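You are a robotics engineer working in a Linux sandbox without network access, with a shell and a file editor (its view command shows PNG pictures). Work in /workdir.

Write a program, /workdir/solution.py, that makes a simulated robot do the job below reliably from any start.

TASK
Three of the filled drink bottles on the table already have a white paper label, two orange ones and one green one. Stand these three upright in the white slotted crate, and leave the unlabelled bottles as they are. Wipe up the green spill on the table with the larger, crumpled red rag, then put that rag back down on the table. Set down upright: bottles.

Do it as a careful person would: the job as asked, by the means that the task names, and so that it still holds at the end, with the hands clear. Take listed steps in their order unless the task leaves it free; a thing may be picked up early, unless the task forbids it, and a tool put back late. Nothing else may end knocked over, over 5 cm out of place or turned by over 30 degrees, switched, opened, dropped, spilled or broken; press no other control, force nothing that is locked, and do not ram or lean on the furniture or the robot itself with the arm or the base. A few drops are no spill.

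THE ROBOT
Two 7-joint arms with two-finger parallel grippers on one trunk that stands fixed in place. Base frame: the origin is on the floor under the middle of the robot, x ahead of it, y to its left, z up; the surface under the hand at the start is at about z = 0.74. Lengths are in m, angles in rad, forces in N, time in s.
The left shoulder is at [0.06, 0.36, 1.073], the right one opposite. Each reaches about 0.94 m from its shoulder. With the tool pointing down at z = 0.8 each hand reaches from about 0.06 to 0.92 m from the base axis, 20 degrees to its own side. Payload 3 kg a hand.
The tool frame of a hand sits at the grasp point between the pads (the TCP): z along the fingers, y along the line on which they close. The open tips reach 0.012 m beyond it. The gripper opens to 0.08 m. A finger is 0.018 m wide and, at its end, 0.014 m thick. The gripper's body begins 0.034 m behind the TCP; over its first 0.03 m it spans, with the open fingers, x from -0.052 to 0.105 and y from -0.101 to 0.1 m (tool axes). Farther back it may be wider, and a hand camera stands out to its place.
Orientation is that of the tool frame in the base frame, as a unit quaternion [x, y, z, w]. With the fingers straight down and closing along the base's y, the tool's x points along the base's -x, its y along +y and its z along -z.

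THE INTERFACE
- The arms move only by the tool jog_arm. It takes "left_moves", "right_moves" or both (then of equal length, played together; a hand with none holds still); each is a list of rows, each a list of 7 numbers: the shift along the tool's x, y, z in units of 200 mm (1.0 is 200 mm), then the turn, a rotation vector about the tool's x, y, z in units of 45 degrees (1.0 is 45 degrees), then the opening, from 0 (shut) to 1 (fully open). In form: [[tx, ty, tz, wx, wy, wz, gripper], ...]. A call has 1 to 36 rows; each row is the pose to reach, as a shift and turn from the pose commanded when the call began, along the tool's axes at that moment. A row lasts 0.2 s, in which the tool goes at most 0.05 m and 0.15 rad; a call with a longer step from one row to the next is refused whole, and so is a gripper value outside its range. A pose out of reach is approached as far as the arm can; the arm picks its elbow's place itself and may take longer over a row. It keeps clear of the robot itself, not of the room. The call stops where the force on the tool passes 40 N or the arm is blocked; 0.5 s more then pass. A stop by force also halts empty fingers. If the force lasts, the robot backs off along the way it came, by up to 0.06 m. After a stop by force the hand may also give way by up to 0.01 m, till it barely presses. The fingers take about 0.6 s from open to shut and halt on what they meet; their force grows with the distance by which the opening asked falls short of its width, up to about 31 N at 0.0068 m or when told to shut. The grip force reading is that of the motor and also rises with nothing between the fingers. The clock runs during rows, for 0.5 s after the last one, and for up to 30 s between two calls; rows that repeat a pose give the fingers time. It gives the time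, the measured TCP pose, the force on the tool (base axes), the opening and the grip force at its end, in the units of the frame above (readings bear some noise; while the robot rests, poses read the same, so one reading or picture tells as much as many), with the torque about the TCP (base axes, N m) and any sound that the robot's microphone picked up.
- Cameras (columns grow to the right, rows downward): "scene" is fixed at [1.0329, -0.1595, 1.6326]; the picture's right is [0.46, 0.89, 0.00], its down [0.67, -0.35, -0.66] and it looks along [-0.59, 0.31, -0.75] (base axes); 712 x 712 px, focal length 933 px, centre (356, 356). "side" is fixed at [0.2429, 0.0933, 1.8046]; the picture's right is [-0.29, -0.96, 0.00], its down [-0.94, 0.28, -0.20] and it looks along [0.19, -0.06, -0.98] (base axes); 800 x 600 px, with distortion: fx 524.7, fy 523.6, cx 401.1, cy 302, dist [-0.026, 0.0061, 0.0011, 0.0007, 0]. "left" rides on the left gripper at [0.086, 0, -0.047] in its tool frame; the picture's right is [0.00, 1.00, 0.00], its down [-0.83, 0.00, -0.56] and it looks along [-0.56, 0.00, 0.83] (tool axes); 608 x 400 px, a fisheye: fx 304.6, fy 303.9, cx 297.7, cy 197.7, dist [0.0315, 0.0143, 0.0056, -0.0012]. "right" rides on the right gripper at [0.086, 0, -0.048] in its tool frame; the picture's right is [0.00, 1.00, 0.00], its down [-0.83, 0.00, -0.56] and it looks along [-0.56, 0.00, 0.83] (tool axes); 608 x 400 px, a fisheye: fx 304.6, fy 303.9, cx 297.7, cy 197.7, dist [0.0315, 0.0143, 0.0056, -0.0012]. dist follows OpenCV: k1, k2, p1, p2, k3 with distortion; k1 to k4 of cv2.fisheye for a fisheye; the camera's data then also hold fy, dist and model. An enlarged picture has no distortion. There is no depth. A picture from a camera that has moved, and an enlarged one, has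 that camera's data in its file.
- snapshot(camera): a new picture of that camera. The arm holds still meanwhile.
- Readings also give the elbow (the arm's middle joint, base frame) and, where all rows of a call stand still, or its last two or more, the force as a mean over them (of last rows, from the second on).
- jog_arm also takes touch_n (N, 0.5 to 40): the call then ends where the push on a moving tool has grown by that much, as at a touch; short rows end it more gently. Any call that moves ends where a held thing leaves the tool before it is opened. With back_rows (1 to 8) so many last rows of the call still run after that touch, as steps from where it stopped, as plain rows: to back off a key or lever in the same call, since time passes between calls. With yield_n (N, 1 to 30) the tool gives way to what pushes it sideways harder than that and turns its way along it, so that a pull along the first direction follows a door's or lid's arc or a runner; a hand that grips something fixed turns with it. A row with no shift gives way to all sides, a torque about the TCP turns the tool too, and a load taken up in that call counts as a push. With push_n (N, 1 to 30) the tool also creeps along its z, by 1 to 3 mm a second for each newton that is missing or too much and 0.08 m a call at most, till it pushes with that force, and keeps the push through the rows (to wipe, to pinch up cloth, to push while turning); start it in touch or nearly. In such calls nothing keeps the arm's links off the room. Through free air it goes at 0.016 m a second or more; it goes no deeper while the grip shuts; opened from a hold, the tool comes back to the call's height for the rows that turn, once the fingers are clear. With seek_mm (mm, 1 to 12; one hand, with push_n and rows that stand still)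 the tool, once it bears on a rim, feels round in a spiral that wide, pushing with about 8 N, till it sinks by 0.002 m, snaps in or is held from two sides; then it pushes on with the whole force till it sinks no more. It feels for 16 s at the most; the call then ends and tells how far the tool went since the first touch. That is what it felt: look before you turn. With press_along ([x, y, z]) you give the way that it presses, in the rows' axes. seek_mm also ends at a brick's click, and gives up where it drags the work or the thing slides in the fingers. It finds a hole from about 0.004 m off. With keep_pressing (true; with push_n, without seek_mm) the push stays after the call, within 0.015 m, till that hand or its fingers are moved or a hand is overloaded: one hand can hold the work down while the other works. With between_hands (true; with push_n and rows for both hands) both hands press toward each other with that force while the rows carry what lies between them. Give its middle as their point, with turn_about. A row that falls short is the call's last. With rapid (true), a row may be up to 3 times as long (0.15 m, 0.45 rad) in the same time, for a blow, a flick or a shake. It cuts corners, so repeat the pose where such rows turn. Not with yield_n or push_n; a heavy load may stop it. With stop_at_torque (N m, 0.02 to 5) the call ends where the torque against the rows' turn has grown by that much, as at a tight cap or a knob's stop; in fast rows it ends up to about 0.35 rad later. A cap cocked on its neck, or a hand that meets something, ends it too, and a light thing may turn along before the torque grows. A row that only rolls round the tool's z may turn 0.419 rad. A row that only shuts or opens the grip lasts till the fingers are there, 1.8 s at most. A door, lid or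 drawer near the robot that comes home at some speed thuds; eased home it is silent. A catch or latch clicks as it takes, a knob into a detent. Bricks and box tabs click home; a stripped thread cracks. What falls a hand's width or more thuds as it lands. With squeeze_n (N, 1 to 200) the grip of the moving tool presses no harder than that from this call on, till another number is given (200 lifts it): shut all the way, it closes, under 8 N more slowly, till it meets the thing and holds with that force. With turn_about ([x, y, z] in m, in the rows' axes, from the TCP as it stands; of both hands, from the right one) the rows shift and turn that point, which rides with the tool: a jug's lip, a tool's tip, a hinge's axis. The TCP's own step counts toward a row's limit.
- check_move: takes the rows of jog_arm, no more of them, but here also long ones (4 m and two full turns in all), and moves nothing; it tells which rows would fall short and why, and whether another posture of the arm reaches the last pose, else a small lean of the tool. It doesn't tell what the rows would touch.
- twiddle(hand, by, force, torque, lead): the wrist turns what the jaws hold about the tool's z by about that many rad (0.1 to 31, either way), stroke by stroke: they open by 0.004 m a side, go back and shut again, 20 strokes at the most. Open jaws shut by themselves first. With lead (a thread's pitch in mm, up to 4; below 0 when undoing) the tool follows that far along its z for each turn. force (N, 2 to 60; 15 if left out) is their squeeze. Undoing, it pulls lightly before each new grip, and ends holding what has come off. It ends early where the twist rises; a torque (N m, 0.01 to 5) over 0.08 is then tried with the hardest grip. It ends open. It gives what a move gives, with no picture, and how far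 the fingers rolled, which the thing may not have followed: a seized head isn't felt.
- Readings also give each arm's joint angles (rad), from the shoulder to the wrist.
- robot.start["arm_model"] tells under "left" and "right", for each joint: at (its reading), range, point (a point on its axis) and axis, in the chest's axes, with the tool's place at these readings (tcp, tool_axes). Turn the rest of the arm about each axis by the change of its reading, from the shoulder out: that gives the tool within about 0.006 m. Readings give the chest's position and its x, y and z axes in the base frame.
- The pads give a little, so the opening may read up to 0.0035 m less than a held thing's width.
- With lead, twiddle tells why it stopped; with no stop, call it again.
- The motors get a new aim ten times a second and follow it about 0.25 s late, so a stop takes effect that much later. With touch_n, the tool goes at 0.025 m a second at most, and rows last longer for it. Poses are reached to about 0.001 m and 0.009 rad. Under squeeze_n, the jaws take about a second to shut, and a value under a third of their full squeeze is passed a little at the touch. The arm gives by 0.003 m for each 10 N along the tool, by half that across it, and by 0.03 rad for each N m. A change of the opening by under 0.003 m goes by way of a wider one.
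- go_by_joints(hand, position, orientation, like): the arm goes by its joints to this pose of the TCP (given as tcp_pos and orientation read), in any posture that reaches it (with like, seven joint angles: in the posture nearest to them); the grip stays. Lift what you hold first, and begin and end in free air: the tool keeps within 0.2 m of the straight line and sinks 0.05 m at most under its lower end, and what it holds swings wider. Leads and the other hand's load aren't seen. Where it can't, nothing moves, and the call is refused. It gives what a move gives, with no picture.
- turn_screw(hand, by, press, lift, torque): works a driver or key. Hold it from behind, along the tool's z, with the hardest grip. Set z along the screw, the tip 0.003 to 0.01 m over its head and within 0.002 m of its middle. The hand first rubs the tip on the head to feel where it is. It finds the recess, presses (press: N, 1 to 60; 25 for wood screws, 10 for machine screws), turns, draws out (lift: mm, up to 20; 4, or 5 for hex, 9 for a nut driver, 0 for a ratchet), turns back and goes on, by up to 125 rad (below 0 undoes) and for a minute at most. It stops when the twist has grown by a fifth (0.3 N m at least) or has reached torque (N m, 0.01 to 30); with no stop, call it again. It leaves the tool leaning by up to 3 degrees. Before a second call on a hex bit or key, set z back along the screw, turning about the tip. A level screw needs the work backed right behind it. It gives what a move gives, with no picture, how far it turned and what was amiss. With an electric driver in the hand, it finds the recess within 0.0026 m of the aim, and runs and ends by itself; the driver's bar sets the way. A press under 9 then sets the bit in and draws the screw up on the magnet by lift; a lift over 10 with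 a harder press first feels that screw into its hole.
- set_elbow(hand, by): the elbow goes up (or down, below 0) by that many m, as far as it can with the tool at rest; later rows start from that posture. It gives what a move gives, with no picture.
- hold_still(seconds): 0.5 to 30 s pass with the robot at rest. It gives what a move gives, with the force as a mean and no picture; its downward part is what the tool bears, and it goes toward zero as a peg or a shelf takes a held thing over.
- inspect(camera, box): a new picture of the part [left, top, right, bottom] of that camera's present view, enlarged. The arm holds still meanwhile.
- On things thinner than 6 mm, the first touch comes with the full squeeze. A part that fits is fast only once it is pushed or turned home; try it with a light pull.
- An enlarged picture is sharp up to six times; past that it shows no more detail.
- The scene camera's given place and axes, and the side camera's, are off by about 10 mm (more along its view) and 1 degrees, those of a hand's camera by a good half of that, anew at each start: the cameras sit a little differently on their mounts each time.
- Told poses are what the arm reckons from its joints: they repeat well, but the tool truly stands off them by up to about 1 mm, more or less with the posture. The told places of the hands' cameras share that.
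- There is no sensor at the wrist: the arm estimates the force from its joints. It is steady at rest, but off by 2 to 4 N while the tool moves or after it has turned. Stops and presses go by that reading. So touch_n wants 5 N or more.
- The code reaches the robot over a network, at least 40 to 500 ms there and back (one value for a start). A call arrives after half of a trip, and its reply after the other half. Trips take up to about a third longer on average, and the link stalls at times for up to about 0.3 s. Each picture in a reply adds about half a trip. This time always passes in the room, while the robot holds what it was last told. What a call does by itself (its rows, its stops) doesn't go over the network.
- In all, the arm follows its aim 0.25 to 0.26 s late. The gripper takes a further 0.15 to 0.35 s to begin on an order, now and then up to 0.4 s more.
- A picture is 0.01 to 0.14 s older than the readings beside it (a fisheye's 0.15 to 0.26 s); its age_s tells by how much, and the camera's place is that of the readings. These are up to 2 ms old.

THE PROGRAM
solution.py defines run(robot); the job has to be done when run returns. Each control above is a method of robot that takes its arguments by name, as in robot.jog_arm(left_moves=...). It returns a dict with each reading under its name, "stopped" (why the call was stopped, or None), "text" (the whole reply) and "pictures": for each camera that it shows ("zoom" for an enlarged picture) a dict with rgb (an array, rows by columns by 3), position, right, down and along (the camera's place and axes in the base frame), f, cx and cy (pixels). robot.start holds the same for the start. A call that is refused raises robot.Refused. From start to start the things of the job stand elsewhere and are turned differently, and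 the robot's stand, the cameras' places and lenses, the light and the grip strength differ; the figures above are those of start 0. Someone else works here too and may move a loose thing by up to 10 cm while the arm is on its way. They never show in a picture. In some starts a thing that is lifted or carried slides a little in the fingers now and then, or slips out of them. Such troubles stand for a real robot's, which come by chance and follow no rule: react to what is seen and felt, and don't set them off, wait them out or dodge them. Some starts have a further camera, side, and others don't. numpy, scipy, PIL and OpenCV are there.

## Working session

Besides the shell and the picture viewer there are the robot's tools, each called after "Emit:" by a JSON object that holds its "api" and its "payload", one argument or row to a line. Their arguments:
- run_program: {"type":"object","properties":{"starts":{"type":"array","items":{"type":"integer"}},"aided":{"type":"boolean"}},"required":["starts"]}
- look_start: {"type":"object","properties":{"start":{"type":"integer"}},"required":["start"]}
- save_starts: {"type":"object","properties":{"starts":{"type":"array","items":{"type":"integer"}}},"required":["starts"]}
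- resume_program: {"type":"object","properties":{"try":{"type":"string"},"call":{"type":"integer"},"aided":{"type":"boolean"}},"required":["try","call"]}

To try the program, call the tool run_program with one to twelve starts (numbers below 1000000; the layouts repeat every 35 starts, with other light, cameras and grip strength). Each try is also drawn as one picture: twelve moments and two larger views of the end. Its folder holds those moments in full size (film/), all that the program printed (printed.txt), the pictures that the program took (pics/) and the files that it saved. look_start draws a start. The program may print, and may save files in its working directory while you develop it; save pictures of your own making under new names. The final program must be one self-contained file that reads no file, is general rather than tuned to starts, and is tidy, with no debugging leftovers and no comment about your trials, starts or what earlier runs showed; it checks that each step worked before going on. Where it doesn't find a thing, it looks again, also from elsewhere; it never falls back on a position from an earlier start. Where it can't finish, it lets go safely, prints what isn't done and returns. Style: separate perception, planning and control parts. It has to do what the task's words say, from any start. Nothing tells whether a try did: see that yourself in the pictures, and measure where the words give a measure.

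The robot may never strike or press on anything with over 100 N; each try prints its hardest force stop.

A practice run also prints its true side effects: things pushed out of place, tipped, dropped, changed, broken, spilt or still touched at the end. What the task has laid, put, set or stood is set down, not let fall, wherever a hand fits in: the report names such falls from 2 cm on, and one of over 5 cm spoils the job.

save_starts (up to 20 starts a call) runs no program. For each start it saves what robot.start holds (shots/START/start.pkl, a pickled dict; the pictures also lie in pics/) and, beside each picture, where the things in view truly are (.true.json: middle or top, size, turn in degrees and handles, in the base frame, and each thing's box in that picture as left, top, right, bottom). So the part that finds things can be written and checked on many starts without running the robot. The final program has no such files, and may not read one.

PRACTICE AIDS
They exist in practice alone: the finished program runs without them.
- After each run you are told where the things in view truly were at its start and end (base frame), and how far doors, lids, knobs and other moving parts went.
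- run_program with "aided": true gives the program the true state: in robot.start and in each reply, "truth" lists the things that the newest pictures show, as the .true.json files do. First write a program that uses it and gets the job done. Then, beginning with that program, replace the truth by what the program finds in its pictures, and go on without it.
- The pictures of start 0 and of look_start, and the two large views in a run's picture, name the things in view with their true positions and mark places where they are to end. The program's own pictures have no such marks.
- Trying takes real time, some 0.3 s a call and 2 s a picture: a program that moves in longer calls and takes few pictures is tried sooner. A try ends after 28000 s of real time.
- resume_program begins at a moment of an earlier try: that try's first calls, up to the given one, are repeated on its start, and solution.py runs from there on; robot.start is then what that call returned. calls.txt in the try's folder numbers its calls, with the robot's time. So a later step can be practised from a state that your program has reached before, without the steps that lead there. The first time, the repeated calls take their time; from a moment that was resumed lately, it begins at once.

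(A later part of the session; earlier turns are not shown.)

View /workdir/out/m1.png

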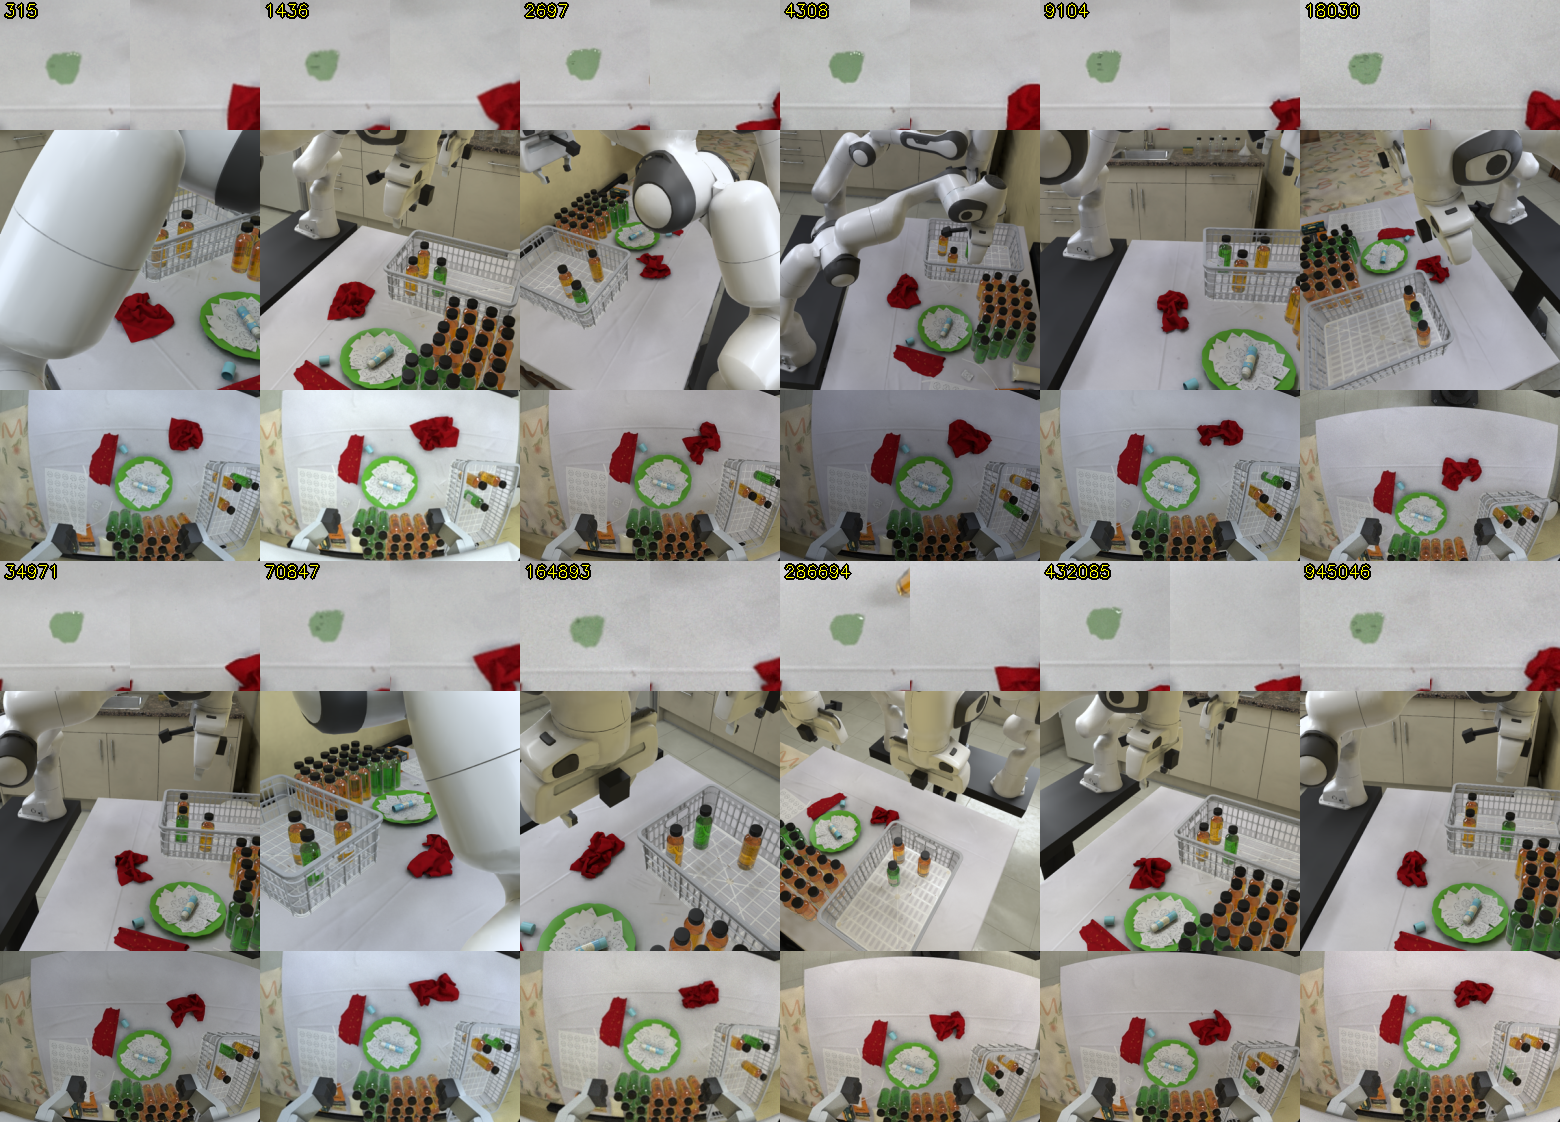

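Emit:
{"api": "run_program", "payload": {
  "starts": [397,1868,3164,5300,11671,22417,52518,105124,210230,353556,595617,777793]
}}

```text
start 397: the program ran to its end; ended at 208 s after 113 calls; force stops 0; side effects: none; picture: runs/020_start397/film.png
truly, at the start (base frame, m): labelled bottle middle [0.482, -0.092, 0.817], turned -50.0 degrees; white crate top [0.866, 0.171, 0.745], turned -90.0 degrees; labelled bottle middle [0.544, 0.253, 0.817], turned -53.0 degrees; labelled bottle middle [0.77, -0.054, 0.817], turned -162.0 degrees; large rag middle [0.628, -0.06, 0.751], its own corners [[0.588, 0.037, 0.74], [0.645, -0.155, 0.74], [0.697, -0.135, 0.74], [0.642, 0.039, 0.74]], 43% lying open; white work table top [0.737, -0.134, 0.74], turned -90.0 degrees; bottle cap middle [0.544, 0.253, 0.888], turned -53.0 degrees; bottle cap middle [0.482, -0.092, 0.888], turned -50.0 degrees; glue cap middle [0.611, -0.321, 0.753], turned -57.0 degrees; paper label middle [0.676, -0.225, 0.75], its own corners [[0.655, -0.242, 0.756], [0.66, -0.203, 0.756], [0.698, -0.207, 0.746], [0.693, -0.247, 0.745]], 100% lying open; paper label middle [0.687, -0.256, 0.748], its own corners [[0.666, -0.238, 0.753], [0.67, -0.278, 0.753], [0.709, -0.274, 0.746], [0.704, -0.234, 0.743]], 100% lying open; paper label middle [0.69, -0.202, 0.751], its own corners [[0.666, -0.191, 0.761], [0.702, -0.176, 0.752], [0.716, -0.213, 0.746], [0.678, -0.227, 0.749]], 100% lying open; paper label middle [0.695, -0.269, 0.748], its own corners [[0.671, -0.254, 0.751], [0.681, -0.293, 0.753], [0.719, -0.283, 0.746], [0.709, -0.244, 0.745]], 100% lying open; paper label middle [0.692, -0.192, 0.751], its own corners [[0.707, -0.215, 0.745], [0.715, -0.176, 0.748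], [0.678, -0.17, 0.762], [0.668, -0.207, 0.753]], 100% lying open; paper label middle [0.703, -0.282, 0.749], its own corners [[0.715, -0.257, 0.746], [0.678, -0.269, 0.752], [0.692, -0.306, 0.757], [0.728, -0.295, 0.746]], 100% lying open; paper label middle [0.704, -0.243, 0.745], its own corners [[0.716, -0.269, 0.744], [0.679, -0.255, 0.75], [0.693, -0.218, 0.746], [0.73, -0.232, 0.743]], 100% lying open
truly, at the end (base frame, m): labelled bottle middle [0.814, 0.252, 0.822], turned -57.0 degrees; white crate top [0.866, 0.171, 0.745], turned -90.0 degrees; labelled bottle middle [0.721, 0.212, 0.822], turned -53.0 degrees; labelled bottle middle [0.721, 0.097, 0.822], turned -150.0 degrees; large rag middle [0.534, -0.088, 0.756], its own corners [[0.502, -0.084, 0.74], [0.562, -0.166, 0.74], [0.579, -0.1, 0.74], [0.515, -0.052, 0.74]], 25% lying open; white work table top [0.737, -0.134, 0.74], turned -90.0 degrees; bottle cap middle [0.721, 0.212, 0.893], turned -53.0 degrees; bottle cap middle [0.721, 0.097, 0.893], turned -150.0 degrees; bottle cap middle [0.814, 0.252, 0.893], turned -57.0 degrees; bottle cap middle [0.923, -0.168, 0.888], turned -51.0 degrees; bottle cap middle [0.91, -0.269, 0.888], turned 159.0 degrees; bottle cap middle [0.927, -0.219, 0.888], turned -17.0 degrees; bottle cap middle [0.887, -0.316, 0.888], turned 98.0 degrees; bottle cap middle [0.929, -0.105, 0.888], turned 80.0 degrees; bottle cap middle [0.919, -0.051, 0.888], turned 25.0 degrees; bottle cap middle [0.899, -0.366, 0.888], turned -54.0 degrees
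The job is done.

start 1868: the program ran to its end; ended at 231 s after 101 calls; force stops 0; side effects: none; picture: runs/020_start1868/film.png
truly, at the start (base frame, m): labelled bottle middle [0.261, 0.175, 0.817], turned -15.0 degrees; white crate top [0.766, 0.171, 0.745], turned -90.0 degrees; labelled bottle middle [0.437, 0.134, 0.817], turned 149.0 degrees; labelled bottle middle [0.648, -0.046, 0.817], turned -108.0 degrees; large rag middle [0.528, -0.06, 0.751], its own corners [[0.488, 0.037, 0.74], [0.545, -0.155, 0.74], [0.597, -0.135, 0.74], [0.542, 0.039, 0.74]], 43% lying open; white work table top [0.637, -0.134, 0.74], turned -90.0 degrees; bottle cap middle [0.437, 0.134, 0.888], turned 149.0 degrees; bottle cap middle [0.648, -0.046, 0.888], turned -108.0 degrees; bottle cap middle [0.787, -0.316, 0.888], turned 98.0 degrees; bottle cap middle [0.81, -0.269, 0.888], turned 159.0 degrees; bottle cap middle [0.823, -0.168, 0.888], turned -51.0 degrees; bottle cap middle [0.827, -0.219, 0.888], turned -17.0 degrees; slotted crate middle [0.766, 0.171, 0.812], turned -90.0 degrees; bottle cap middle [0.829, -0.105, 0.888], turned 80.0 degrees; bottle cap middle [0.799, -0.366, 0.888], turned -54.0 degrees; bottle cap middle [0.819, -0.051, 0.888], turned 25.0 degrees
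truly, at the end (base frame, m): labelled bottle middle [0.763, 0.135, 0.822], turned -110.0 degrees; white crate top [0.766, 0.171, 0.745], turned -90.0 degrees; labelled bottle middle [0.624, 0.212, 0.822], turned 150.0 degrees; labelled bottle middle [0.669, 0.095, 0.822], turned -113.0 degrees; large rag middle [0.453, -0.031, 0.751], its own corners [[0.43, 0.026, 0.74], [0.435, -0.12, 0.747], [0.52, -0.064, 0.74], [0.496, -0.012, 0.74]], 43% lying open; white work table top [0.637, -0.134, 0.74], turned -90.0 degrees; bottle cap middle [0.763, 0.135, 0.893], turned -110.0 degrees; bottle cap middle [0.624, 0.212, 0.893], turned 150.0 degrees; bottle cap middle [0.669, 0.095, 0.893], turned -113.0 degrees; bottle cap middle [0.823, -0.168, 0.888], turned -51.0 degrees; bottle cap middle [0.827, -0.219, 0.888], turned -17.0 degrees; bottle cap middle [0.81, -0.269, 0.888], turned 159.0 degrees; bottle cap middle [0.829, -0.105, 0.888], turned 80.0 degrees; bottle cap middle [0.787, -0.316, 0.888], turned 98.0 degrees; bottle cap middle [0.819, -0.051, 0.888], turned 25.0 degrees; bottle cap middle [0.877, -0.173, 0.888], turned 35.0 degrees
The job is done.

start 3164: the program ran to its end; ended at 184 s after 103 calls; force stops 0; side effects: none; picture: runs/020_start3164/film.png
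truly, at the start (base frame, m): labelled bottle middle [0.429, 0.337, 0.817], turned -150.0 degrees; white crate top [0.766, 0.271, 0.745], turned -90.0 degrees; labelled bottle middle [0.285, 0.072, 0.817], turned 179.0 degrees; labelled bottle middle [0.685, 0.02, 0.817], turned 174.0 degrees; large rag middle [0.528, 0.04, 0.751], its own corners [[0.488, 0.137, 0.74], [0.545, -0.055, 0.74], [0.597, -0.035, 0.74], [0.542, 0.139, 0.74]], 43% lying open; white work table top [0.637, -0.034, 0.74], turned -90.0 degrees; bottle cap middle [0.429, 0.337, 0.888], turned -150.0 degrees; bottle cap middle [0.685, 0.02, 0.888], turned 174.0 degrees; bottle cap middle [0.285, 0.072, 0.888], turned 179.0 degrees; paper label middle [0.576, -0.125, 0.75], its own corners [[0.555, -0.142, 0.756], [0.56, -0.103, 0.756], [0.598, -0.107, 0.746], [0.593, -0.147, 0.745]], 100% lying open; paper label middle [0.59, -0.102, 0.751], its own corners [[0.566, -0.091, 0.761], [0.602, -0.076, 0.752], [0.616, -0.113, 0.746], [0.578, -0.127, 0.749]], 100% lying open; glue cap middle [0.511, -0.221, 0.753], turned -57.0 degrees; paper label middle [0.587, -0.156, 0.748], its own corners [[0.566, -0.138, 0.753], [0.57, -0.178, 0.753], [0.609, -0.174, 0.746], [0.604, -0.134, 0.743]], 100% lying open; paper label middle [0.592, -0.092, 0.751], its own corners [[0.607, -0.115, 0.745], [0.615, -0.076, 0.748], [0.578, -0.07, 0.762], [0.568, -0.107, 0.753]], 100% lying open; paper label middle [0.595, -0.169, 0.748], its own corners [[0.571, -0.154, 0.751], [0.581, -0.193, 0.753], [0.619, -0.183, 0.746], [0.609, -0.144, 0.745]], 100% lying open; paper label middle [0.603, -0.182, 0.749], its own corners [[0.615, -0.157, 0.746], [0.578, -0.169, 0.752], [0.592, -0.206, 0.757], [0.628, -0.195, 0.746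]], 100% lying open
truly, at the end (base frame, m): labelled bottle middle [0.62, 0.313, 0.822], turned -151.0 degrees; white crate top [0.766, 0.271, 0.745], turned -90.0 degrees; labelled bottle middle [0.618, 0.196, 0.822], turned -176.0 degrees; labelled bottle middle [0.714, 0.197, 0.822], turned 173.0 degrees; large rag middle [0.448, 0.025, 0.753], its own corners [[0.427, 0.051, 0.743], [0.421, -0.041, 0.746], [0.524, -0.004, 0.74], [0.521, 0.047, 0.742]], 37% lying open; white work table top [0.637, -0.034, 0.74], turned -90.0 degrees; bottle cap middle [0.714, 0.197, 0.893], turned 173.0 degrees; bottle cap middle [0.618, 0.196, 0.893], turned -176.0 degrees; bottle cap middle [0.787, -0.216, 0.888], turned 98.0 degrees; bottle cap middle [0.81, -0.169, 0.888], turned 159.0 degrees; bottle cap middle [0.799, -0.266, 0.888], turned -54.0 degrees; bottle cap middle [0.827, -0.119, 0.888], turned -17.0 degrees; bottle cap middle [0.62, 0.313, 0.893], turned -151.0 degrees; bottle cap middle [0.849, -0.244, 0.888], turned -151.0 degrees; bottle cap middle [0.866, -0.185, 0.888], turned -129.0 degrees; bottle cap middle [0.823, -0.068, 0.888], turned -51.0 degrees
The job is done.

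start 5300: the program ran to its end; ended at 215 s after 108 calls; force stops 0; side effects: none; picture: runs/020_start5300/film.png
truly, at the start (base frame, m): labelled bottle middle [0.36, 0.027, 0.817], turned -154.0 degrees; white crate top [0.766, 0.121, 0.745], turned -90.0 degrees; labelled bottle middle [0.347, 0.119, 0.817], turned 48.0 degrees; labelled bottle middle [0.665, -0.113, 0.817], turned 112.0 degrees; large rag middle [0.528, -0.11, 0.751], its own corners [[0.488, -0.013, 0.74], [0.545, -0.205, 0.74], [0.597, -0.185, 0.74], [0.542, -0.011, 0.74]], 43% lying open; white work table top [0.637, -0.184, 0.74], turned -90.0 degrees; bottle cap middle [0.347, 0.119, 0.888], turned 48.0 degrees; slotted crate middle [0.766, 0.121, 0.812], turned -90.0 degrees; bottle cap middle [0.665, -0.113, 0.888], turned 112.0 degrees; bottle cap middle [0.36, 0.027, 0.888], turned -154.0 degrees; glue cap middle [0.511, -0.371, 0.753], turned -57.0 degrees; paper label middle [0.576, -0.275, 0.75], its own corners [[0.555, -0.292, 0.756], [0.56, -0.253, 0.756], [0.598, -0.257, 0.746], [0.593, -0.297, 0.745]], 100% lying open; paper label middle [0.587, -0.306, 0.748], its own corners [[0.566, -0.288, 0.753], [0.57, -0.328, 0.753], [0.609, -0.324, 0.746], [0.604, -0.284, 0.743]], 100% lying open; paper label middle [0.59, -0.252, 0.751], its own corners [[0.566, -0.241, 0.761], [0.602, -0.226, 0.752], [0.615, -0.263, 0.746], [0.578, -0.277, 0.749]], 100% lying open; paper label middle [0.595, -0.319, 0.748], its own corners [[0.571, -0.304, 0.751], [0.581, -0.343, 0.753], [0.619, -0.333, 0.746], [0.609, -0.294, 0.745]], 100% lying open; paper label middle [0.592, -0.242, 0.751], its own corners [[0.607, -0.265, 0.745], [0.615, -0.226, 0.748], [0.578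, -0.22, 0.762], [0.568, -0.257, 0.753]], 100% lying open
truly, at the end (base frame, m): labelled bottle middle [0.623, 0.16, 0.822], turned -156.0 degrees; white crate top [0.766, 0.121, 0.745], turned -90.0 degrees; labelled bottle middle [0.718, 0.084, 0.822], turned 50.0 degrees; labelled bottle middle [0.624, 0.044, 0.822], turned 111.0 degrees; large rag middle [0.455, -0.092, 0.752], its own corners [[0.476, -0.041, 0.74], [0.448, -0.185, 0.74], [0.49, -0.091, 0.74], [0.444, -0.054, 0.742]], 36% lying open; white work table top [0.637, -0.184, 0.74], turned -90.0 degrees; bottle cap middle [0.623, 0.16, 0.893], turned -156.0 degrees; bottle cap middle [0.718, 0.084, 0.893], turned 50.0 degrees; bottle cap middle [0.823, -0.218, 0.888], turned -51.0 degrees; bottle cap middle [0.829, -0.155, 0.888], turned 80.0 degrees; bottle cap middle [0.819, -0.101, 0.888], turned 25.0 degrees; bottle cap middle [0.624, 0.044, 0.893], turned 111.0 degrees; bottle cap middle [0.827, -0.269, 0.888], turned -17.0 degrees; bottle cap middle [0.81, -0.319, 0.888], turned 159.0 degrees; bottle cap middle [0.877, -0.223, 0.888], turned 35.0 degrees; bottle cap middle [0.882, -0.153, 0.888], turned 51.0 degrees
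The job is done.

start 11671: the program ran to its end; ended at 203 s after 108 calls; force stops 0; side effects: none; picture: runs/020_start11671/film.png
truly, at the start (base frame, m): labelled bottle middle [0.522, 0.198, 0.817], turned -169.0 degrees; white crate top [0.866, 0.121, 0.745], turned -90.0 degrees; labelled bottle middle [0.452, 0.23, 0.817], turned -98.0 degrees; labelled bottle middle [0.822, -0.107, 0.817], turned -46.0 degrees; large rag middle [0.628, -0.11, 0.751], its own corners [[0.588, -0.013, 0.74], [0.645, -0.205, 0.74], [0.697, -0.185, 0.74], [0.642, -0.011, 0.74]], 43% lying open; white work table top [0.737, -0.184, 0.74], turned -90.0 degrees; bottle cap middle [0.522, 0.198, 0.888], turned -169.0 degrees; bottle cap middle [0.452, 0.23, 0.888], turned -98.0 degrees; glue cap middle [0.611, -0.371, 0.753], turned -57.0 degrees; paper label middle [0.676, -0.275, 0.75], its own corners [[0.655, -0.292, 0.756], [0.66, -0.253, 0.756], [0.698, -0.257, 0.746], [0.693, -0.297, 0.745]], 100% lying open; paper label middle [0.687, -0.306, 0.748], its own corners [[0.666, -0.288, 0.753], [0.67, -0.328, 0.753], [0.709, -0.324, 0.746], [0.704, -0.284, 0.743]], 100% lying open; paper label middle [0.695, -0.319, 0.748], its own corners [[0.671, -0.304, 0.751], [0.681, -0.343, 0.753], [0.719, -0.333, 0.746], [0.709, -0.294, 0.745]], 100% lying open; paper label middle [0.703, -0.332, 0.749], its own corners [[0.715, -0.307, 0.746], [0.678, -0.319, 0.752], [0.692, -0.356, 0.757], [0.728, -0.345, 0.746]], 100% lying open; paper label middle [0.69, -0.252, 0.751], its own corners [[0.666, -0.241, 0.761], [0.702, -0.226, 0.752], [0.715, -0.263, 0.746], [0.678, -0.277, 0.749]], 100% lying open; paper label middle [0.706, -0.338, 0.748], its own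 corners [[0.733, -0.344, 0.744], [0.712, -0.31, 0.743], [0.679, -0.331, 0.751], [0.701, -0.365, 0.753]], 100% lying open; paper label middle [0.692, -0.242, 0.751], its own corners [[0.707, -0.265, 0.745], [0.715, -0.226, 0.748], [0.678, -0.22, 0.762], [0.668, -0.257, 0.753]], 100% lying open
truly, at the end (base frame, m): labelled bottle middle [0.723, 0.161, 0.822], turned -166.0 degrees; white crate top [0.866, 0.121, 0.745], turned -90.0 degrees; labelled bottle middle [0.818, 0.198, 0.822], turned -107.0 degrees; labelled bottle middle [0.724, 0.047, 0.822], turned -48.0 degrees; large rag middle [0.56, -0.139, 0.753], its own corners [[0.521, -0.148, 0.74], [0.543, -0.198, 0.74], [0.61, -0.16, 0.74], [0.567, -0.135, 0.74]], 30% lying open; white work table top [0.737, -0.184, 0.74], turned -90.0 degrees; bottle cap middle [0.723, 0.161, 0.893], turned -166.0 degrees; bottle cap middle [0.818, 0.198, 0.893], turned -107.0 degrees; bottle cap middle [0.724, 0.047, 0.893], turned -48.0 degrees; bottle cap middle [0.923, -0.218, 0.888], turned -51.0 degrees; bottle cap middle [0.929, -0.155, 0.888], turned 80.0 degrees; bottle cap middle [0.919, -0.101, 0.888], turned 25.0 degrees; bottle cap middle [0.927, -0.269, 0.888], turned -17.0 degrees; bottle cap middle [0.91, -0.319, 0.888], turned 159.0 degrees; bottle cap middle [0.887, -0.366, 0.888], turned 98.0 degrees; bottle cap middle [0.977, -0.223, 0.888], turned 35.0 degrees
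The job is done.

start 22417: the program ran to its end; ended at 229 s after 117 calls; force stops 0; side effects: none; picture: runs/020_start22417/film.png
truly, at the start (base frame, m): labelled bottle middle [0.466, 0.176, 0.817], turned 29.0 degrees; white crate top [0.866, 0.121, 0.745], turned -90.0 degrees; labelled bottle middle [0.495, -0.101, 0.817], turned -37.0 degrees; labelled bottle middle [0.783, -0.101, 0.817], turned 146.0 degrees; large rag middle [0.628, -0.11, 0.751], its own corners [[0.588, -0.013, 0.74], [0.645, -0.205, 0.74], [0.697, -0.185, 0.74], [0.642, -0.011, 0.74]], 43% lying open; white work table top [0.737, -0.184, 0.74], turned -90.0 degrees; bottle cap middle [0.466, 0.176, 0.888], turned 29.0 degrees; bottle cap middle [0.495, -0.101, 0.888], turned -37.0 degrees; paper label middle [0.676, -0.275, 0.75], its own corners [[0.655, -0.292, 0.756], [0.66, -0.253, 0.756], [0.698, -0.257, 0.746], [0.693, -0.297, 0.745]], 100% lying open; glue cap middle [0.611, -0.371, 0.753], turned -57.0 degrees; paper label middle [0.69, -0.252, 0.751], its own corners [[0.666, -0.241, 0.761], [0.702, -0.226, 0.752], [0.715, -0.263, 0.746], [0.678, -0.277, 0.749]], 100% lying open; paper label middle [0.692, -0.242, 0.751], its own corners [[0.707, -0.265, 0.745], [0.715, -0.226, 0.748], [0.678, -0.22, 0.762], [0.668, -0.257, 0.753]], 100% lying open; paper label middle [0.687, -0.306, 0.748], its own corners [[0.666, -0.288, 0.753], [0.67, -0.328, 0.753], [0.709, -0.324, 0.746], [0.704, -0.284, 0.743]], 100% lying open; paper label middle [0.695, -0.319, 0.748], its own corners [[0.671, -0.304, 0.751], [0.681, -0.343, 0.753], [0.719, -0.333, 0.746], [0.709, -0.294, 0.745]], 100% lying open; paper label middle [0.704, -0.293, 0.745], its own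 corners [[0.716, -0.319, 0.744], [0.679, -0.305, 0.75], [0.693, -0.268, 0.746], [0.73, -0.282, 0.743]], 100% lying open; paper label middle [0.703, -0.332, 0.749], its own corners [[0.715, -0.307, 0.746], [0.678, -0.319, 0.752], [0.692, -0.356, 0.757], [0.728, -0.345, 0.746]], 100% lying open
truly, at the end (base frame, m): labelled bottle middle [0.824, 0.203, 0.822], turned 12.0 degrees; white crate top [0.866, 0.121, 0.745], turned -90.0 degrees; labelled bottle middle [0.728, 0.164, 0.822], turned -37.0 degrees; labelled bottle middle [0.729, 0.049, 0.822], turned 157.0 degrees; large rag middle [0.573, -0.12, 0.753], its own corners [[0.532, -0.111, 0.74], [0.57, -0.227, 0.74], [0.653, -0.176, 0.74], [0.616, -0.097, 0.74]], 38% lying open; white work table top [0.737, -0.184, 0.74], turned -90.0 degrees; bottle cap middle [0.728, 0.164, 0.893], turned -37.0 degrees; bottle cap middle [0.824, 0.203, 0.893], turned 12.0 degrees; bottle cap middle [0.729, 0.049, 0.893], turned 157.0 degrees; bottle cap middle [0.923, -0.218, 0.888], turned -51.0 degrees; bottle cap middle [0.929, -0.155, 0.888], turned 80.0 degrees; bottle cap middle [0.919, -0.101, 0.888], turned 25.0 degrees; bottle cap middle [0.927, -0.269, 0.888], turned -17.0 degrees; bottle cap middle [0.91, -0.319, 0.888], turned 159.0 degrees; bottle cap middle [0.887, -0.366, 0.888], turned 98.0 degrees; bottle cap middle [0.977, -0.223, 0.888], turned 35.0 degrees
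The job is done.

start 52518: the program ran to its end; ended at 204 s after 105 calls; force stops 0; side effects: none; picture: runs/020_start52518/film.png
truly, at the start (base frame, m): labelled bottle middle [0.263, -0.057, 0.817], turned 28.0 degrees; white crate top [0.766, 0.172, 0.745], turned -90.0 degrees; labelled bottle middle [0.4, 0.04, 0.817], turned -168.0 degrees; labelled bottle middle [0.674, -0.047, 0.817], turned 70.0 degrees; large rag middle [0.528, -0.06, 0.751], its own corners [[0.488, 0.037, 0.74], [0.545, -0.155, 0.74], [0.597, -0.135, 0.74], [0.542, 0.039, 0.74]], 43% lying open; white work table top [0.638, -0.133, 0.74], turned -90.0 degrees; glue cap middle [0.511, -0.321, 0.753], turned -56.0 degrees; paper label middle [0.576, -0.225, 0.75], its own corners [[0.555, -0.242, 0.756], [0.56, -0.202, 0.756], [0.598, -0.207, 0.746], [0.593, -0.247, 0.745]], 100% lying open; paper label middle [0.587, -0.256, 0.748], its own corners [[0.566, -0.238, 0.753], [0.57, -0.278, 0.753], [0.609, -0.273, 0.746], [0.604, -0.234, 0.743]], 100% lying open; paper label middle [0.59, -0.201, 0.751], its own corners [[0.566, -0.191, 0.761], [0.602, -0.176, 0.752], [0.616, -0.212, 0.746], [0.578, -0.227, 0.749]], 100% lying open; paper label middle [0.595, -0.268, 0.748], its own corners [[0.571, -0.254, 0.751], [0.581, -0.292, 0.753], [0.619, -0.283, 0.746], [0.609, -0.244, 0.745]], 100% lying open; paper label middle [0.592, -0.191, 0.751], its own corners [[0.607, -0.215, 0.745], [0.615, -0.176, 0.748], [0.578, -0.169, 0.762], [0.568, -0.207, 0.753]], 100% lying open; paper label middle [0.603, -0.282, 0.749], its own corners [[0.615, -0.257, 0.746], [0.578, -0.269, 0.752], [0.592, -0.306, 0.757], [0.628, -0.294, 0.746]], 100% lying open; paper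 label middle [0.604, -0.243, 0.745], its own corners [[0.616, -0.269, 0.744], [0.579, -0.255, 0.75], [0.593, -0.217, 0.746], [0.63, -0.232, 0.743]], 100% lying open; paper label middle [0.606, -0.287, 0.748], its own corners [[0.633, -0.293, 0.744], [0.612, -0.26, 0.743], [0.579, -0.281, 0.751], [0.601, -0.315, 0.753]], 100% lying open; paper label middle [0.617, -0.219, 0.746], its own corners [[0.595, -0.237, 0.746], [0.635, -0.241, 0.744], [0.639, -0.201, 0.745], [0.599, -0.198, 0.749]], 100% lying open
truly, at the end (base frame, m): labelled bottle middle [0.766, 0.212, 0.822], turned 35.0 degrees; white crate top [0.766, 0.171, 0.745], turned -90.0 degrees; labelled bottle middle [0.622, 0.214, 0.822], turned -169.0 degrees; labelled bottle middle [0.67, 0.098, 0.822], turned 66.0 degrees; large rag middle [0.464, -0.066, 0.755], its own corners [[0.431, -0.04, 0.745], [0.443, -0.154, 0.74], [0.493, -0.085, 0.74], [0.528, -0.056, 0.743]], 35% lying open; white work table top [0.638, -0.133, 0.74], turned -90.0 degrees; bottle cap middle [0.766, 0.212, 0.893], turned 35.0 degrees; bottle cap middle [0.622, 0.214, 0.893], turned -169.0 degrees; bottle cap middle [0.67, 0.098, 0.893], turned 66.0 degrees; bottle cap middle [0.823, -0.168, 0.888], turned -51.0 degrees; bottle cap middle [0.827, -0.219, 0.888], turned -17.0 degrees; bottle cap middle [0.81, -0.269, 0.888], turned 159.0 degrees; bottle cap middle [0.829, -0.105, 0.888], turned 80.0 degrees; bottle cap middle [0.787, -0.316, 0.888], turned 98.0 degrees; bottle cap middle [0.819, -0.05, 0.888], turned 25.0 degrees; bottle cap middle [0.877, -0.172, 0.888], turned 35.0 degrees
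The job is done.

start 105124: the program ran to its end; ended at 181 s after 100 calls; force stops 0; side effects: none; picture: runs/020_start105124/film.png
truly, at the start (base frame, m): labelled bottle middle [0.349, 0.044, 0.817], turned -123.0 degrees; white crate top [0.816, 0.272, 0.745], turned -90.0 degrees; labelled bottle middle [0.45, 0.147, 0.817], turned -28.0 degrees; labelled bottle middle [0.781, 0.027, 0.817], turned -170.0 degrees; large rag middle [0.578, 0.04, 0.751], its own corners [[0.538, 0.137, 0.74], [0.595, -0.055, 0.74], [0.647, -0.035, 0.74], [0.592, 0.139, 0.74]], 43% lying open; white work table top [0.688, -0.033, 0.74], turned -90.0 degrees; bottle cap middle [0.45, 0.147, 0.888], turned -28.0 degrees; bottle cap middle [0.349, 0.044, 0.888], turned -123.0 degrees; glue cap middle [0.561, -0.221, 0.753], turned -56.0 degrees; paper label middle [0.626, -0.125, 0.75], its own corners [[0.605, -0.142, 0.756], [0.61, -0.102, 0.756], [0.648, -0.107, 0.746], [0.643, -0.147, 0.745]], 100% lying open; paper label middle [0.64, -0.101, 0.751], its own corners [[0.616, -0.091, 0.761], [0.652, -0.076, 0.752], [0.666, -0.112, 0.746], [0.628, -0.127, 0.749]], 100% lying open; paper label middle [0.637, -0.156, 0.748], its own corners [[0.616, -0.138, 0.753], [0.62, -0.178, 0.753], [0.659, -0.173, 0.746], [0.654, -0.134, 0.743]], 100% lying open; paper label middle [0.642, -0.091, 0.751], its own corners [[0.657, -0.115, 0.745], [0.665, -0.076, 0.748], [0.628, -0.069, 0.762], [0.618, -0.107, 0.753]], 100% lying open; paper label middle [0.645, -0.168, 0.748], its own corners [[0.621, -0.154, 0.751], [0.631, -0.192, 0.753], [0.669, -0.183, 0.746], [0.659, -0.144, 0.745]], 100% lying open; paper label middle [0.654, -0.143, 0.745], its own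 corners [[0.666, -0.169, 0.744], [0.629, -0.155, 0.75], [0.643, -0.117, 0.746], [0.68, -0.132, 0.743]], 100% lying open; paper label middle [0.653, -0.182, 0.749], its own corners [[0.665, -0.157, 0.746], [0.628, -0.169, 0.752], [0.642, -0.206, 0.757], [0.678, -0.194, 0.746]], 100% lying open
truly, at the end (base frame, m): labelled bottle middle [0.672, 0.35, 0.822], turned -121.0 degrees; white crate top [0.816, 0.271, 0.745], turned -90.0 degrees; labelled bottle middle [0.67, 0.232, 0.822], turned -26.0 degrees; labelled bottle middle [0.764, 0.192, 0.822], turned -174.0 degrees; large rag middle [0.478, 0.045, 0.754], its own corners [[0.456, 0.031, 0.74], [0.464, -0.05, 0.74], [0.511, 0.001, 0.74], [0.51, 0.134, 0.74]], 29% lying open; white work table top [0.688, -0.033, 0.74], turned -90.0 degrees; bottle cap middle [0.67, 0.232, 0.893], turned -26.0 degrees; bottle cap middle [0.764, 0.192, 0.893], turned -174.0 degrees; bottle cap middle [0.837, -0.216, 0.888], turned 98.0 degrees; bottle cap middle [0.86, -0.169, 0.888], turned 159.0 degrees; bottle cap middle [0.672, 0.35, 0.893], turned -121.0 degrees; bottle cap middle [0.849, -0.266, 0.888], turned -54.0 degrees; bottle cap middle [0.877, -0.119, 0.888], turned -17.0 degrees; bottle cap middle [0.873, -0.068, 0.888], turned -51.0 degrees; bottle cap middle [0.899, -0.244, 0.888], turned -151.0 degrees; bottle cap middle [0.869, 0.05, 0.888], turned 25.0 degrees
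The job is done.

start 210230: the program ran to its end; ended at 205 s after 106 calls; force stops 0; side effects: none; picture: runs/020_start210230/film.png
truly, at the start (base frame, m): labelled bottle middle [0.329, -0.057, 0.817], turned -53.0 degrees; white crate top [0.816, 0.221, 0.745], turned -90.0 degrees; labelled bottle middle [0.433, 0.041, 0.817], turned 0.0 degrees; labelled bottle middle [0.77, -0.002, 0.817], turned 46.0 degrees; large rag middle [0.578, -0.01, 0.751], its own corners [[0.538, 0.087, 0.74], [0.595, -0.105, 0.74], [0.647, -0.085, 0.74], [0.592, 0.089, 0.74]], 43% lying open; white work table top [0.687, -0.084, 0.74], turned -90.0 degrees; bottle cap middle [0.433, 0.041, 0.888], turned 0.0 degrees; glue cap middle [0.561, -0.271, 0.753], turned -57.0 degrees; bottle cap middle [0.77, -0.002, 0.888], turned 46.0 degrees; paper label middle [0.653, -0.232, 0.749], its own corners [[0.665, -0.207, 0.746], [0.628, -0.219, 0.752], [0.642, -0.256, 0.757], [0.678, -0.245, 0.746]], 100% lying open; paper label middle [0.645, -0.219, 0.748], its own corners [[0.621, -0.204, 0.751], [0.631, -0.243, 0.753], [0.669, -0.233, 0.746], [0.659, -0.194, 0.745]], 100% lying open; paper label middle [0.637, -0.206, 0.748], its own corners [[0.616, -0.188, 0.753], [0.62, -0.228, 0.753], [0.659, -0.224, 0.746], [0.654, -0.184, 0.743]], 100% lying open; small rag middle [0.605, -0.343, 0.742], its own corners [[0.502, -0.347, 0.74], [0.524, -0.343, 0.743], [0.689, -0.387, 0.744], [0.67, -0.415, 0.74]], 69% lying open; paper label middle [0.656, -0.237, 0.748], its own corners [[0.683, -0.244, 0.744], [0.662, -0.21, 0.743], [0.629, -0.231, 0.751], [0.651, -0.265, 0.753]], 100% lying open; paper label middle [0.626, -0.175, 0.75], its own corners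 [[0.605, -0.192, 0.756], [0.61, -0.153, 0.756], [0.648, -0.157, 0.746], [0.643, -0.197, 0.745]], 100% lying open; bottle cap middle [0.837, -0.266, 0.888], turned 98.0 degrees
truly, at the end (base frame, m): labelled bottle middle [0.672, 0.299, 0.822], turned -46.0 degrees; white crate top [0.816, 0.221, 0.745], turned -90.0 degrees; labelled bottle middle [0.67, 0.184, 0.822], turned -5.0 degrees; labelled bottle middle [0.763, 0.142, 0.822], turned 41.0 degrees; large rag middle [0.498, 0.002, 0.751], its own corners [[0.473, 0.031, 0.74], [0.452, -0.079, 0.741], [0.56, -0.083, 0.74], [0.511, 0.045, 0.741]], 42% lying open; white work table top [0.687, -0.084, 0.74], turned -90.0 degrees; bottle cap middle [0.67, 0.184, 0.893], turned -5.0 degrees; bottle cap middle [0.763, 0.142, 0.893], turned 41.0 degrees; bottle cap middle [0.672, 0.299, 0.893], turned -46.0 degrees; bottle cap middle [0.837, -0.266, 0.888], turned 98.0 degrees; bottle cap middle [0.86, -0.219, 0.888], turned 159.0 degrees; bottle cap middle [0.877, -0.169, 0.888], turned -17.0 degrees; bottle cap middle [0.873, -0.118, 0.888], turned -51.0 degrees; bottle cap middle [0.849, -0.316, 0.888], turned -54.0 degrees; bottle cap middle [0.879, -0.055, 0.888], turned 80.0 degrees; bottle cap middle [0.916, -0.235, 0.888], turned -129.0 degrees
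The job is done.

start 353556: the program ran to its end; ended at 223 s after 106 calls; force stops 0; side effects: none; picture: runs/020_start353556/film.png
truly, at the start (base frame, m): labelled bottle middle [0.295, 0.099, 0.817], turned -149.0 degrees; white crate top [0.816, 0.171, 0.745], turned -90.0 degrees; labelled bottle middle [0.515, 0.177, 0.817], turned -80.0 degrees; labelled bottle middle [0.776, -0.06, 0.817], turned -148.0 degrees; large rag middle [0.578, -0.06, 0.751], its own corners [[0.538, 0.037, 0.74], [0.595, -0.155, 0.74], [0.647, -0.135, 0.74], [0.592, 0.039, 0.74]], 43% lying open; white work table top [0.687, -0.134, 0.74], turned -90.0 degrees; bottle cap middle [0.515, 0.177, 0.888], turned -80.0 degrees; glue cap middle [0.561, -0.321, 0.753], turned -57.0 degrees; paper label middle [0.626, -0.225, 0.75], its own corners [[0.605, -0.242, 0.756], [0.61, -0.203, 0.756], [0.648, -0.207, 0.746], [0.643, -0.247, 0.745]], 100% lying open; paper label middle [0.637, -0.256, 0.748], its own corners [[0.616, -0.238, 0.753], [0.62, -0.278, 0.753], [0.659, -0.274, 0.746], [0.654, -0.234, 0.743]], 100% lying open; paper label middle [0.64, -0.202, 0.751], its own corners [[0.616, -0.191, 0.761], [0.652, -0.176, 0.752], [0.666, -0.213, 0.746], [0.628, -0.227, 0.749]], 100% lying open; paper label middle [0.645, -0.269, 0.748], its own corners [[0.621, -0.254, 0.751], [0.631, -0.293, 0.753], [0.669, -0.283, 0.746], [0.659, -0.244, 0.745]], 100% lying open; paper label middle [0.642, -0.192, 0.751], its own corners [[0.657, -0.215, 0.745], [0.665, -0.176, 0.748], [0.628, -0.17, 0.762], [0.618, -0.207, 0.753]], 100% lying open; paper label middle [0.653, -0.282, 0.749], its own corners [[0.665, -0.257, 0.746], [0.628, -0.269, 0.752], [0.642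, -0.306, 0.757], [0.678, -0.295, 0.746]], 100% lying open; paper label middle [0.654, -0.243, 0.745], its own corners [[0.666, -0.269, 0.744], [0.629, -0.255, 0.75], [0.643, -0.218, 0.746], [0.68, -0.232, 0.743]], 100% lying open; paper label middle [0.656, -0.287, 0.748], its own corners [[0.683, -0.294, 0.744], [0.662, -0.26, 0.743], [0.629, -0.281, 0.751], [0.651, -0.315, 0.753]], 100% lying open
truly, at the end (base frame, m): labelled bottle middle [0.769, 0.171, 0.822], turned -146.0 degrees; white crate top [0.816, 0.171, 0.745], turned -90.0 degrees; labelled bottle middle [0.677, 0.21, 0.822], turned -87.0 degrees; labelled bottle middle [0.676, 0.095, 0.822], turned -149.0 degrees; large rag middle [0.515, -0.043, 0.753], its own corners [[0.473, -0.033, 0.749], [0.462, -0.134, 0.74], [0.581, -0.121, 0.741], [0.59, 0.011, 0.741]], 44% lying open; white work table top [0.687, -0.134, 0.74], turned -90.0 degrees; bottle cap middle [0.677, 0.21, 0.893], turned -87.0 degrees; bottle cap middle [0.769, 0.171, 0.893], turned -146.0 degrees; bottle cap middle [0.676, 0.095, 0.893], turned -149.0 degrees; bottle cap middle [0.873, -0.168, 0.888], turned -51.0 degrees; bottle cap middle [0.877, -0.219, 0.888], turned -17.0 degrees; bottle cap middle [0.86, -0.269, 0.888], turned 159.0 degrees; bottle cap middle [0.837, -0.316, 0.888], turned 98.0 degrees; bottle cap middle [0.879, -0.105, 0.888], turned 80.0 degrees; bottle cap middle [0.869, -0.051, 0.888], turned 25.0 degrees; bottle cap middle [0.927, -0.173, 0.888], turned 35.0 degrees
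The job is done.

start 595617: the program ran to its end; ended at 198 s after 100 calls; force stops 0; side effects: none; picture: runs/020_start595617/film.png
truly, at the start (base frame, m): labelled bottle middle [0.262, -0.007, 0.817], turned -4.0 degrees; white crate top [0.766, 0.221, 0.745], turned -90.0 degrees; labelled bottle middle [0.403, 0.004, 0.817], turned -55.0 degrees; labelled bottle middle [0.728, -0.009, 0.817], turned -35.0 degrees; large rag middle [0.528, -0.01, 0.751], its own corners [[0.488, 0.087, 0.74], [0.545, -0.105, 0.74], [0.597, -0.085, 0.74], [0.542, 0.089, 0.74]], 43% lying open; white work table top [0.637, -0.084, 0.74], turned -90.0 degrees; glue cap middle [0.511, -0.271, 0.753], turned -57.0 degrees; small rag middle [0.555, -0.343, 0.742], its own corners [[0.452, -0.347, 0.74], [0.474, -0.343, 0.743], [0.639, -0.387, 0.744], [0.62, -0.415, 0.74]], 69% lying open; paper label middle [0.603, -0.232, 0.749], its own corners [[0.615, -0.207, 0.746], [0.578, -0.219, 0.752], [0.592, -0.256, 0.757], [0.628, -0.245, 0.746]], 100% lying open; paper label middle [0.606, -0.237, 0.748], its own corners [[0.633, -0.244, 0.744], [0.612, -0.21, 0.743], [0.579, -0.231, 0.751], [0.601, -0.265, 0.753]], 100% lying open; paper label middle [0.595, -0.219, 0.748], its own corners [[0.571, -0.204, 0.751], [0.581, -0.243, 0.753], [0.619, -0.233, 0.746], [0.609, -0.194, 0.745]], 100% lying open; slotted crate middle [0.766, 0.221, 0.812], turned -90.0 degrees; bottle cap middle [0.787, -0.266, 0.888], turned 98.0 degrees; paper label middle [0.656, -0.27, 0.75], its own corners [[0.63, -0.258, 0.747], [0.643, -0.294, 0.757], [0.681, -0.282, 0.755], [0.668, -0.245, 0.744]], 100% lying open; paper label middle [0.646, -0.257, 0.749], its own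 corners [[0.674, -0.254, 0.749], [0.643, -0.23, 0.743], [0.618, -0.26, 0.749], [0.649, -0.285, 0.755]], 100% lying open; paper label middle [0.587, -0.206, 0.748], its own corners [[0.566, -0.188, 0.753], [0.57, -0.228, 0.753], [0.609, -0.224, 0.746], [0.604, -0.184, 0.743]], 100% lying open
truly, at the end (base frame, m): labelled bottle middle [0.626, 0.302, 0.822], turned -8.0 degrees; white crate top [0.766, 0.221, 0.745], turned -90.0 degrees; labelled bottle middle [0.625, 0.185, 0.822], turned -56.0 degrees; labelled bottle middle [0.721, 0.147, 0.822], turned -39.0 degrees; large rag middle [0.421, -0.018, 0.758], its own corners [[0.395, 0.018, 0.741], [0.432, -0.049, 0.743], [0.459, -0.107, 0.746], [0.487, 0.003, 0.74]], 25% lying open; white work table top [0.637, -0.084, 0.74], turned -90.0 degrees; bottle cap middle [0.721, 0.147, 0.893], turned -39.0 degrees; bottle cap middle [0.625, 0.185, 0.893], turned -56.0 degrees; bottle cap middle [0.81, -0.219, 0.888], turned 159.0 degrees; bottle cap middle [0.787, -0.266, 0.888], turned 98.0 degrees; bottle cap middle [0.626, 0.302, 0.893], turned -8.0 degrees; bottle cap middle [0.827, -0.169, 0.888], turned -17.0 degrees; bottle cap middle [0.823, -0.118, 0.888], turned -51.0 degrees; bottle cap middle [0.799, -0.316, 0.888], turned -54.0 degrees; bottle cap middle [0.866, -0.235, 0.888], turned -129.0 degrees; bottle cap middle [0.878, -0.174, 0.888], turned -129.0 degrees
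The job is done.

start 777793: the program ran to its end; ended at 177 s after 103 calls; force stops 0; side effects: none; picture: runs/020_start777793/film.png
truly, at the start (base frame, m): labelled bottle middle [0.406, 0.287, 0.817], turned -41.0 degrees; white crate top [0.816, 0.221, 0.745], turned -90.0 degrees; labelled bottle middle [0.492, 0.127, 0.817], turned 96.0 degrees; labelled bottle middle [0.702, -0.022, 0.817], turned -104.0 degrees; large rag middle [0.578, -0.01, 0.751], its own corners [[0.538, 0.087, 0.74], [0.595, -0.105, 0.74], [0.647, -0.085, 0.74], [0.592, 0.089, 0.74]], 43% lying open; white work table top [0.687, -0.084, 0.74], turned -90.0 degrees; bottle cap middle [0.702, -0.022, 0.888], turned -104.0 degrees; bottle cap middle [0.406, 0.287, 0.888], turned -41.0 degrees; paper label middle [0.626, -0.175, 0.75], its own corners [[0.605, -0.192, 0.756], [0.61, -0.153, 0.756], [0.648, -0.157, 0.746], [0.643, -0.197, 0.745]], 100% lying open; paper label middle [0.64, -0.152, 0.751], its own corners [[0.616, -0.141, 0.761], [0.652, -0.126, 0.752], [0.666, -0.163, 0.746], [0.628, -0.177, 0.749]], 100% lying open; paper label middle [0.642, -0.142, 0.751], its own corners [[0.657, -0.165, 0.745], [0.665, -0.126, 0.748], [0.628, -0.12, 0.762], [0.618, -0.157, 0.753]], 100% lying open; paper label middle [0.637, -0.206, 0.748], its own corners [[0.616, -0.188, 0.753], [0.62, -0.228, 0.753], [0.659, -0.224, 0.746], [0.654, -0.184, 0.743]], 100% lying open; paper label middle [0.645, -0.219, 0.748], its own corners [[0.621, -0.204, 0.751], [0.631, -0.243, 0.753], [0.669, -0.233, 0.746], [0.659, -0.194, 0.745]], 100% lying open; bottle cap middle [0.837, -0.266, 0.888], turned 98.0 degrees; paper label middle [0.654, -0.193, 0.745], its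 own corners [[0.666, -0.219, 0.744], [0.629, -0.205, 0.75], [0.643, -0.168, 0.746], [0.68, -0.182, 0.743]], 100% lying open; paper label middle [0.653, -0.232, 0.749], its own corners [[0.665, -0.207, 0.746], [0.628, -0.219, 0.752], [0.642, -0.256, 0.757], [0.678, -0.245, 0.746]], 100% lying open
truly, at the end (base frame, m): labelled bottle middle [0.769, 0.184, 0.822], turned -43.0 degrees; white crate top [0.816, 0.221, 0.745], turned -90.0 degrees; labelled bottle middle [0.673, 0.259, 0.822], turned 100.0 degrees; labelled bottle middle [0.676, 0.145, 0.822], turned -108.0 degrees; large rag middle [0.491, -0.007, 0.752], its own corners [[0.448, 0.02, 0.743], [0.415, -0.102, 0.742], [0.571, -0.063, 0.741], [0.519, 0.071, 0.744]], 43% lying open; white work table top [0.687, -0.084, 0.74], turned -90.0 degrees; bottle cap middle [0.676, 0.145, 0.893], turned -108.0 degrees; bottle cap middle [0.769, 0.184, 0.893], turned -43.0 degrees; bottle cap middle [0.673, 0.259, 0.893], turned 100.0 degrees; bottle cap middle [0.837, -0.266, 0.888], turned 98.0 degrees; bottle cap middle [0.86, -0.219, 0.888], turned 159.0 degrees; bottle cap middle [0.877, -0.169, 0.888], turned -17.0 degrees; bottle cap middle [0.873, -0.118, 0.888], turned -51.0 degrees; bottle cap middle [0.849, -0.316, 0.888], turned -54.0 degrees; bottle cap middle [0.879, -0.055, 0.888], turned 80.0 degrees; bottle cap middle [0.916, -0.235, 0.888], turned -129.0 degrees
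truly, parts that move: twist knob turns from -360 (shut) to 720 (open) degrees: 0 at the start, 0 to 0 on the way, 0 at the end
The job is done.
```

```bash
cd /workdir; python dev/sp3.py 020
```

```text
397 green cm2 37.6 -> 0.00 | The job is done.
1868 green cm2 36.3 -> 0.00 | The job is done.
3164 green cm2 38.4 -> 0.00 | The job is done.
5300 green cm2 39.1 -> 0.00 | The job is done.
11671 green cm2 38.3 -> 0.00 | The job is done.
22417 green cm2 39.8 -> 0.00 | The job is done.
52518 green cm2 39.6 -> 0.00 | The job is done.
105124 green cm2 39.2 -> 0.00 | The job is done.
210230 green cm2 36.9 -> 0.00 | The job is done.
353556 green cm2 36.9 -> 0.00 | The job is done.
595617 green cm2 39.8 -> 0.00 | The job is done.
777793 green cm2 38.2 -> 0.00 | The job is done.
```

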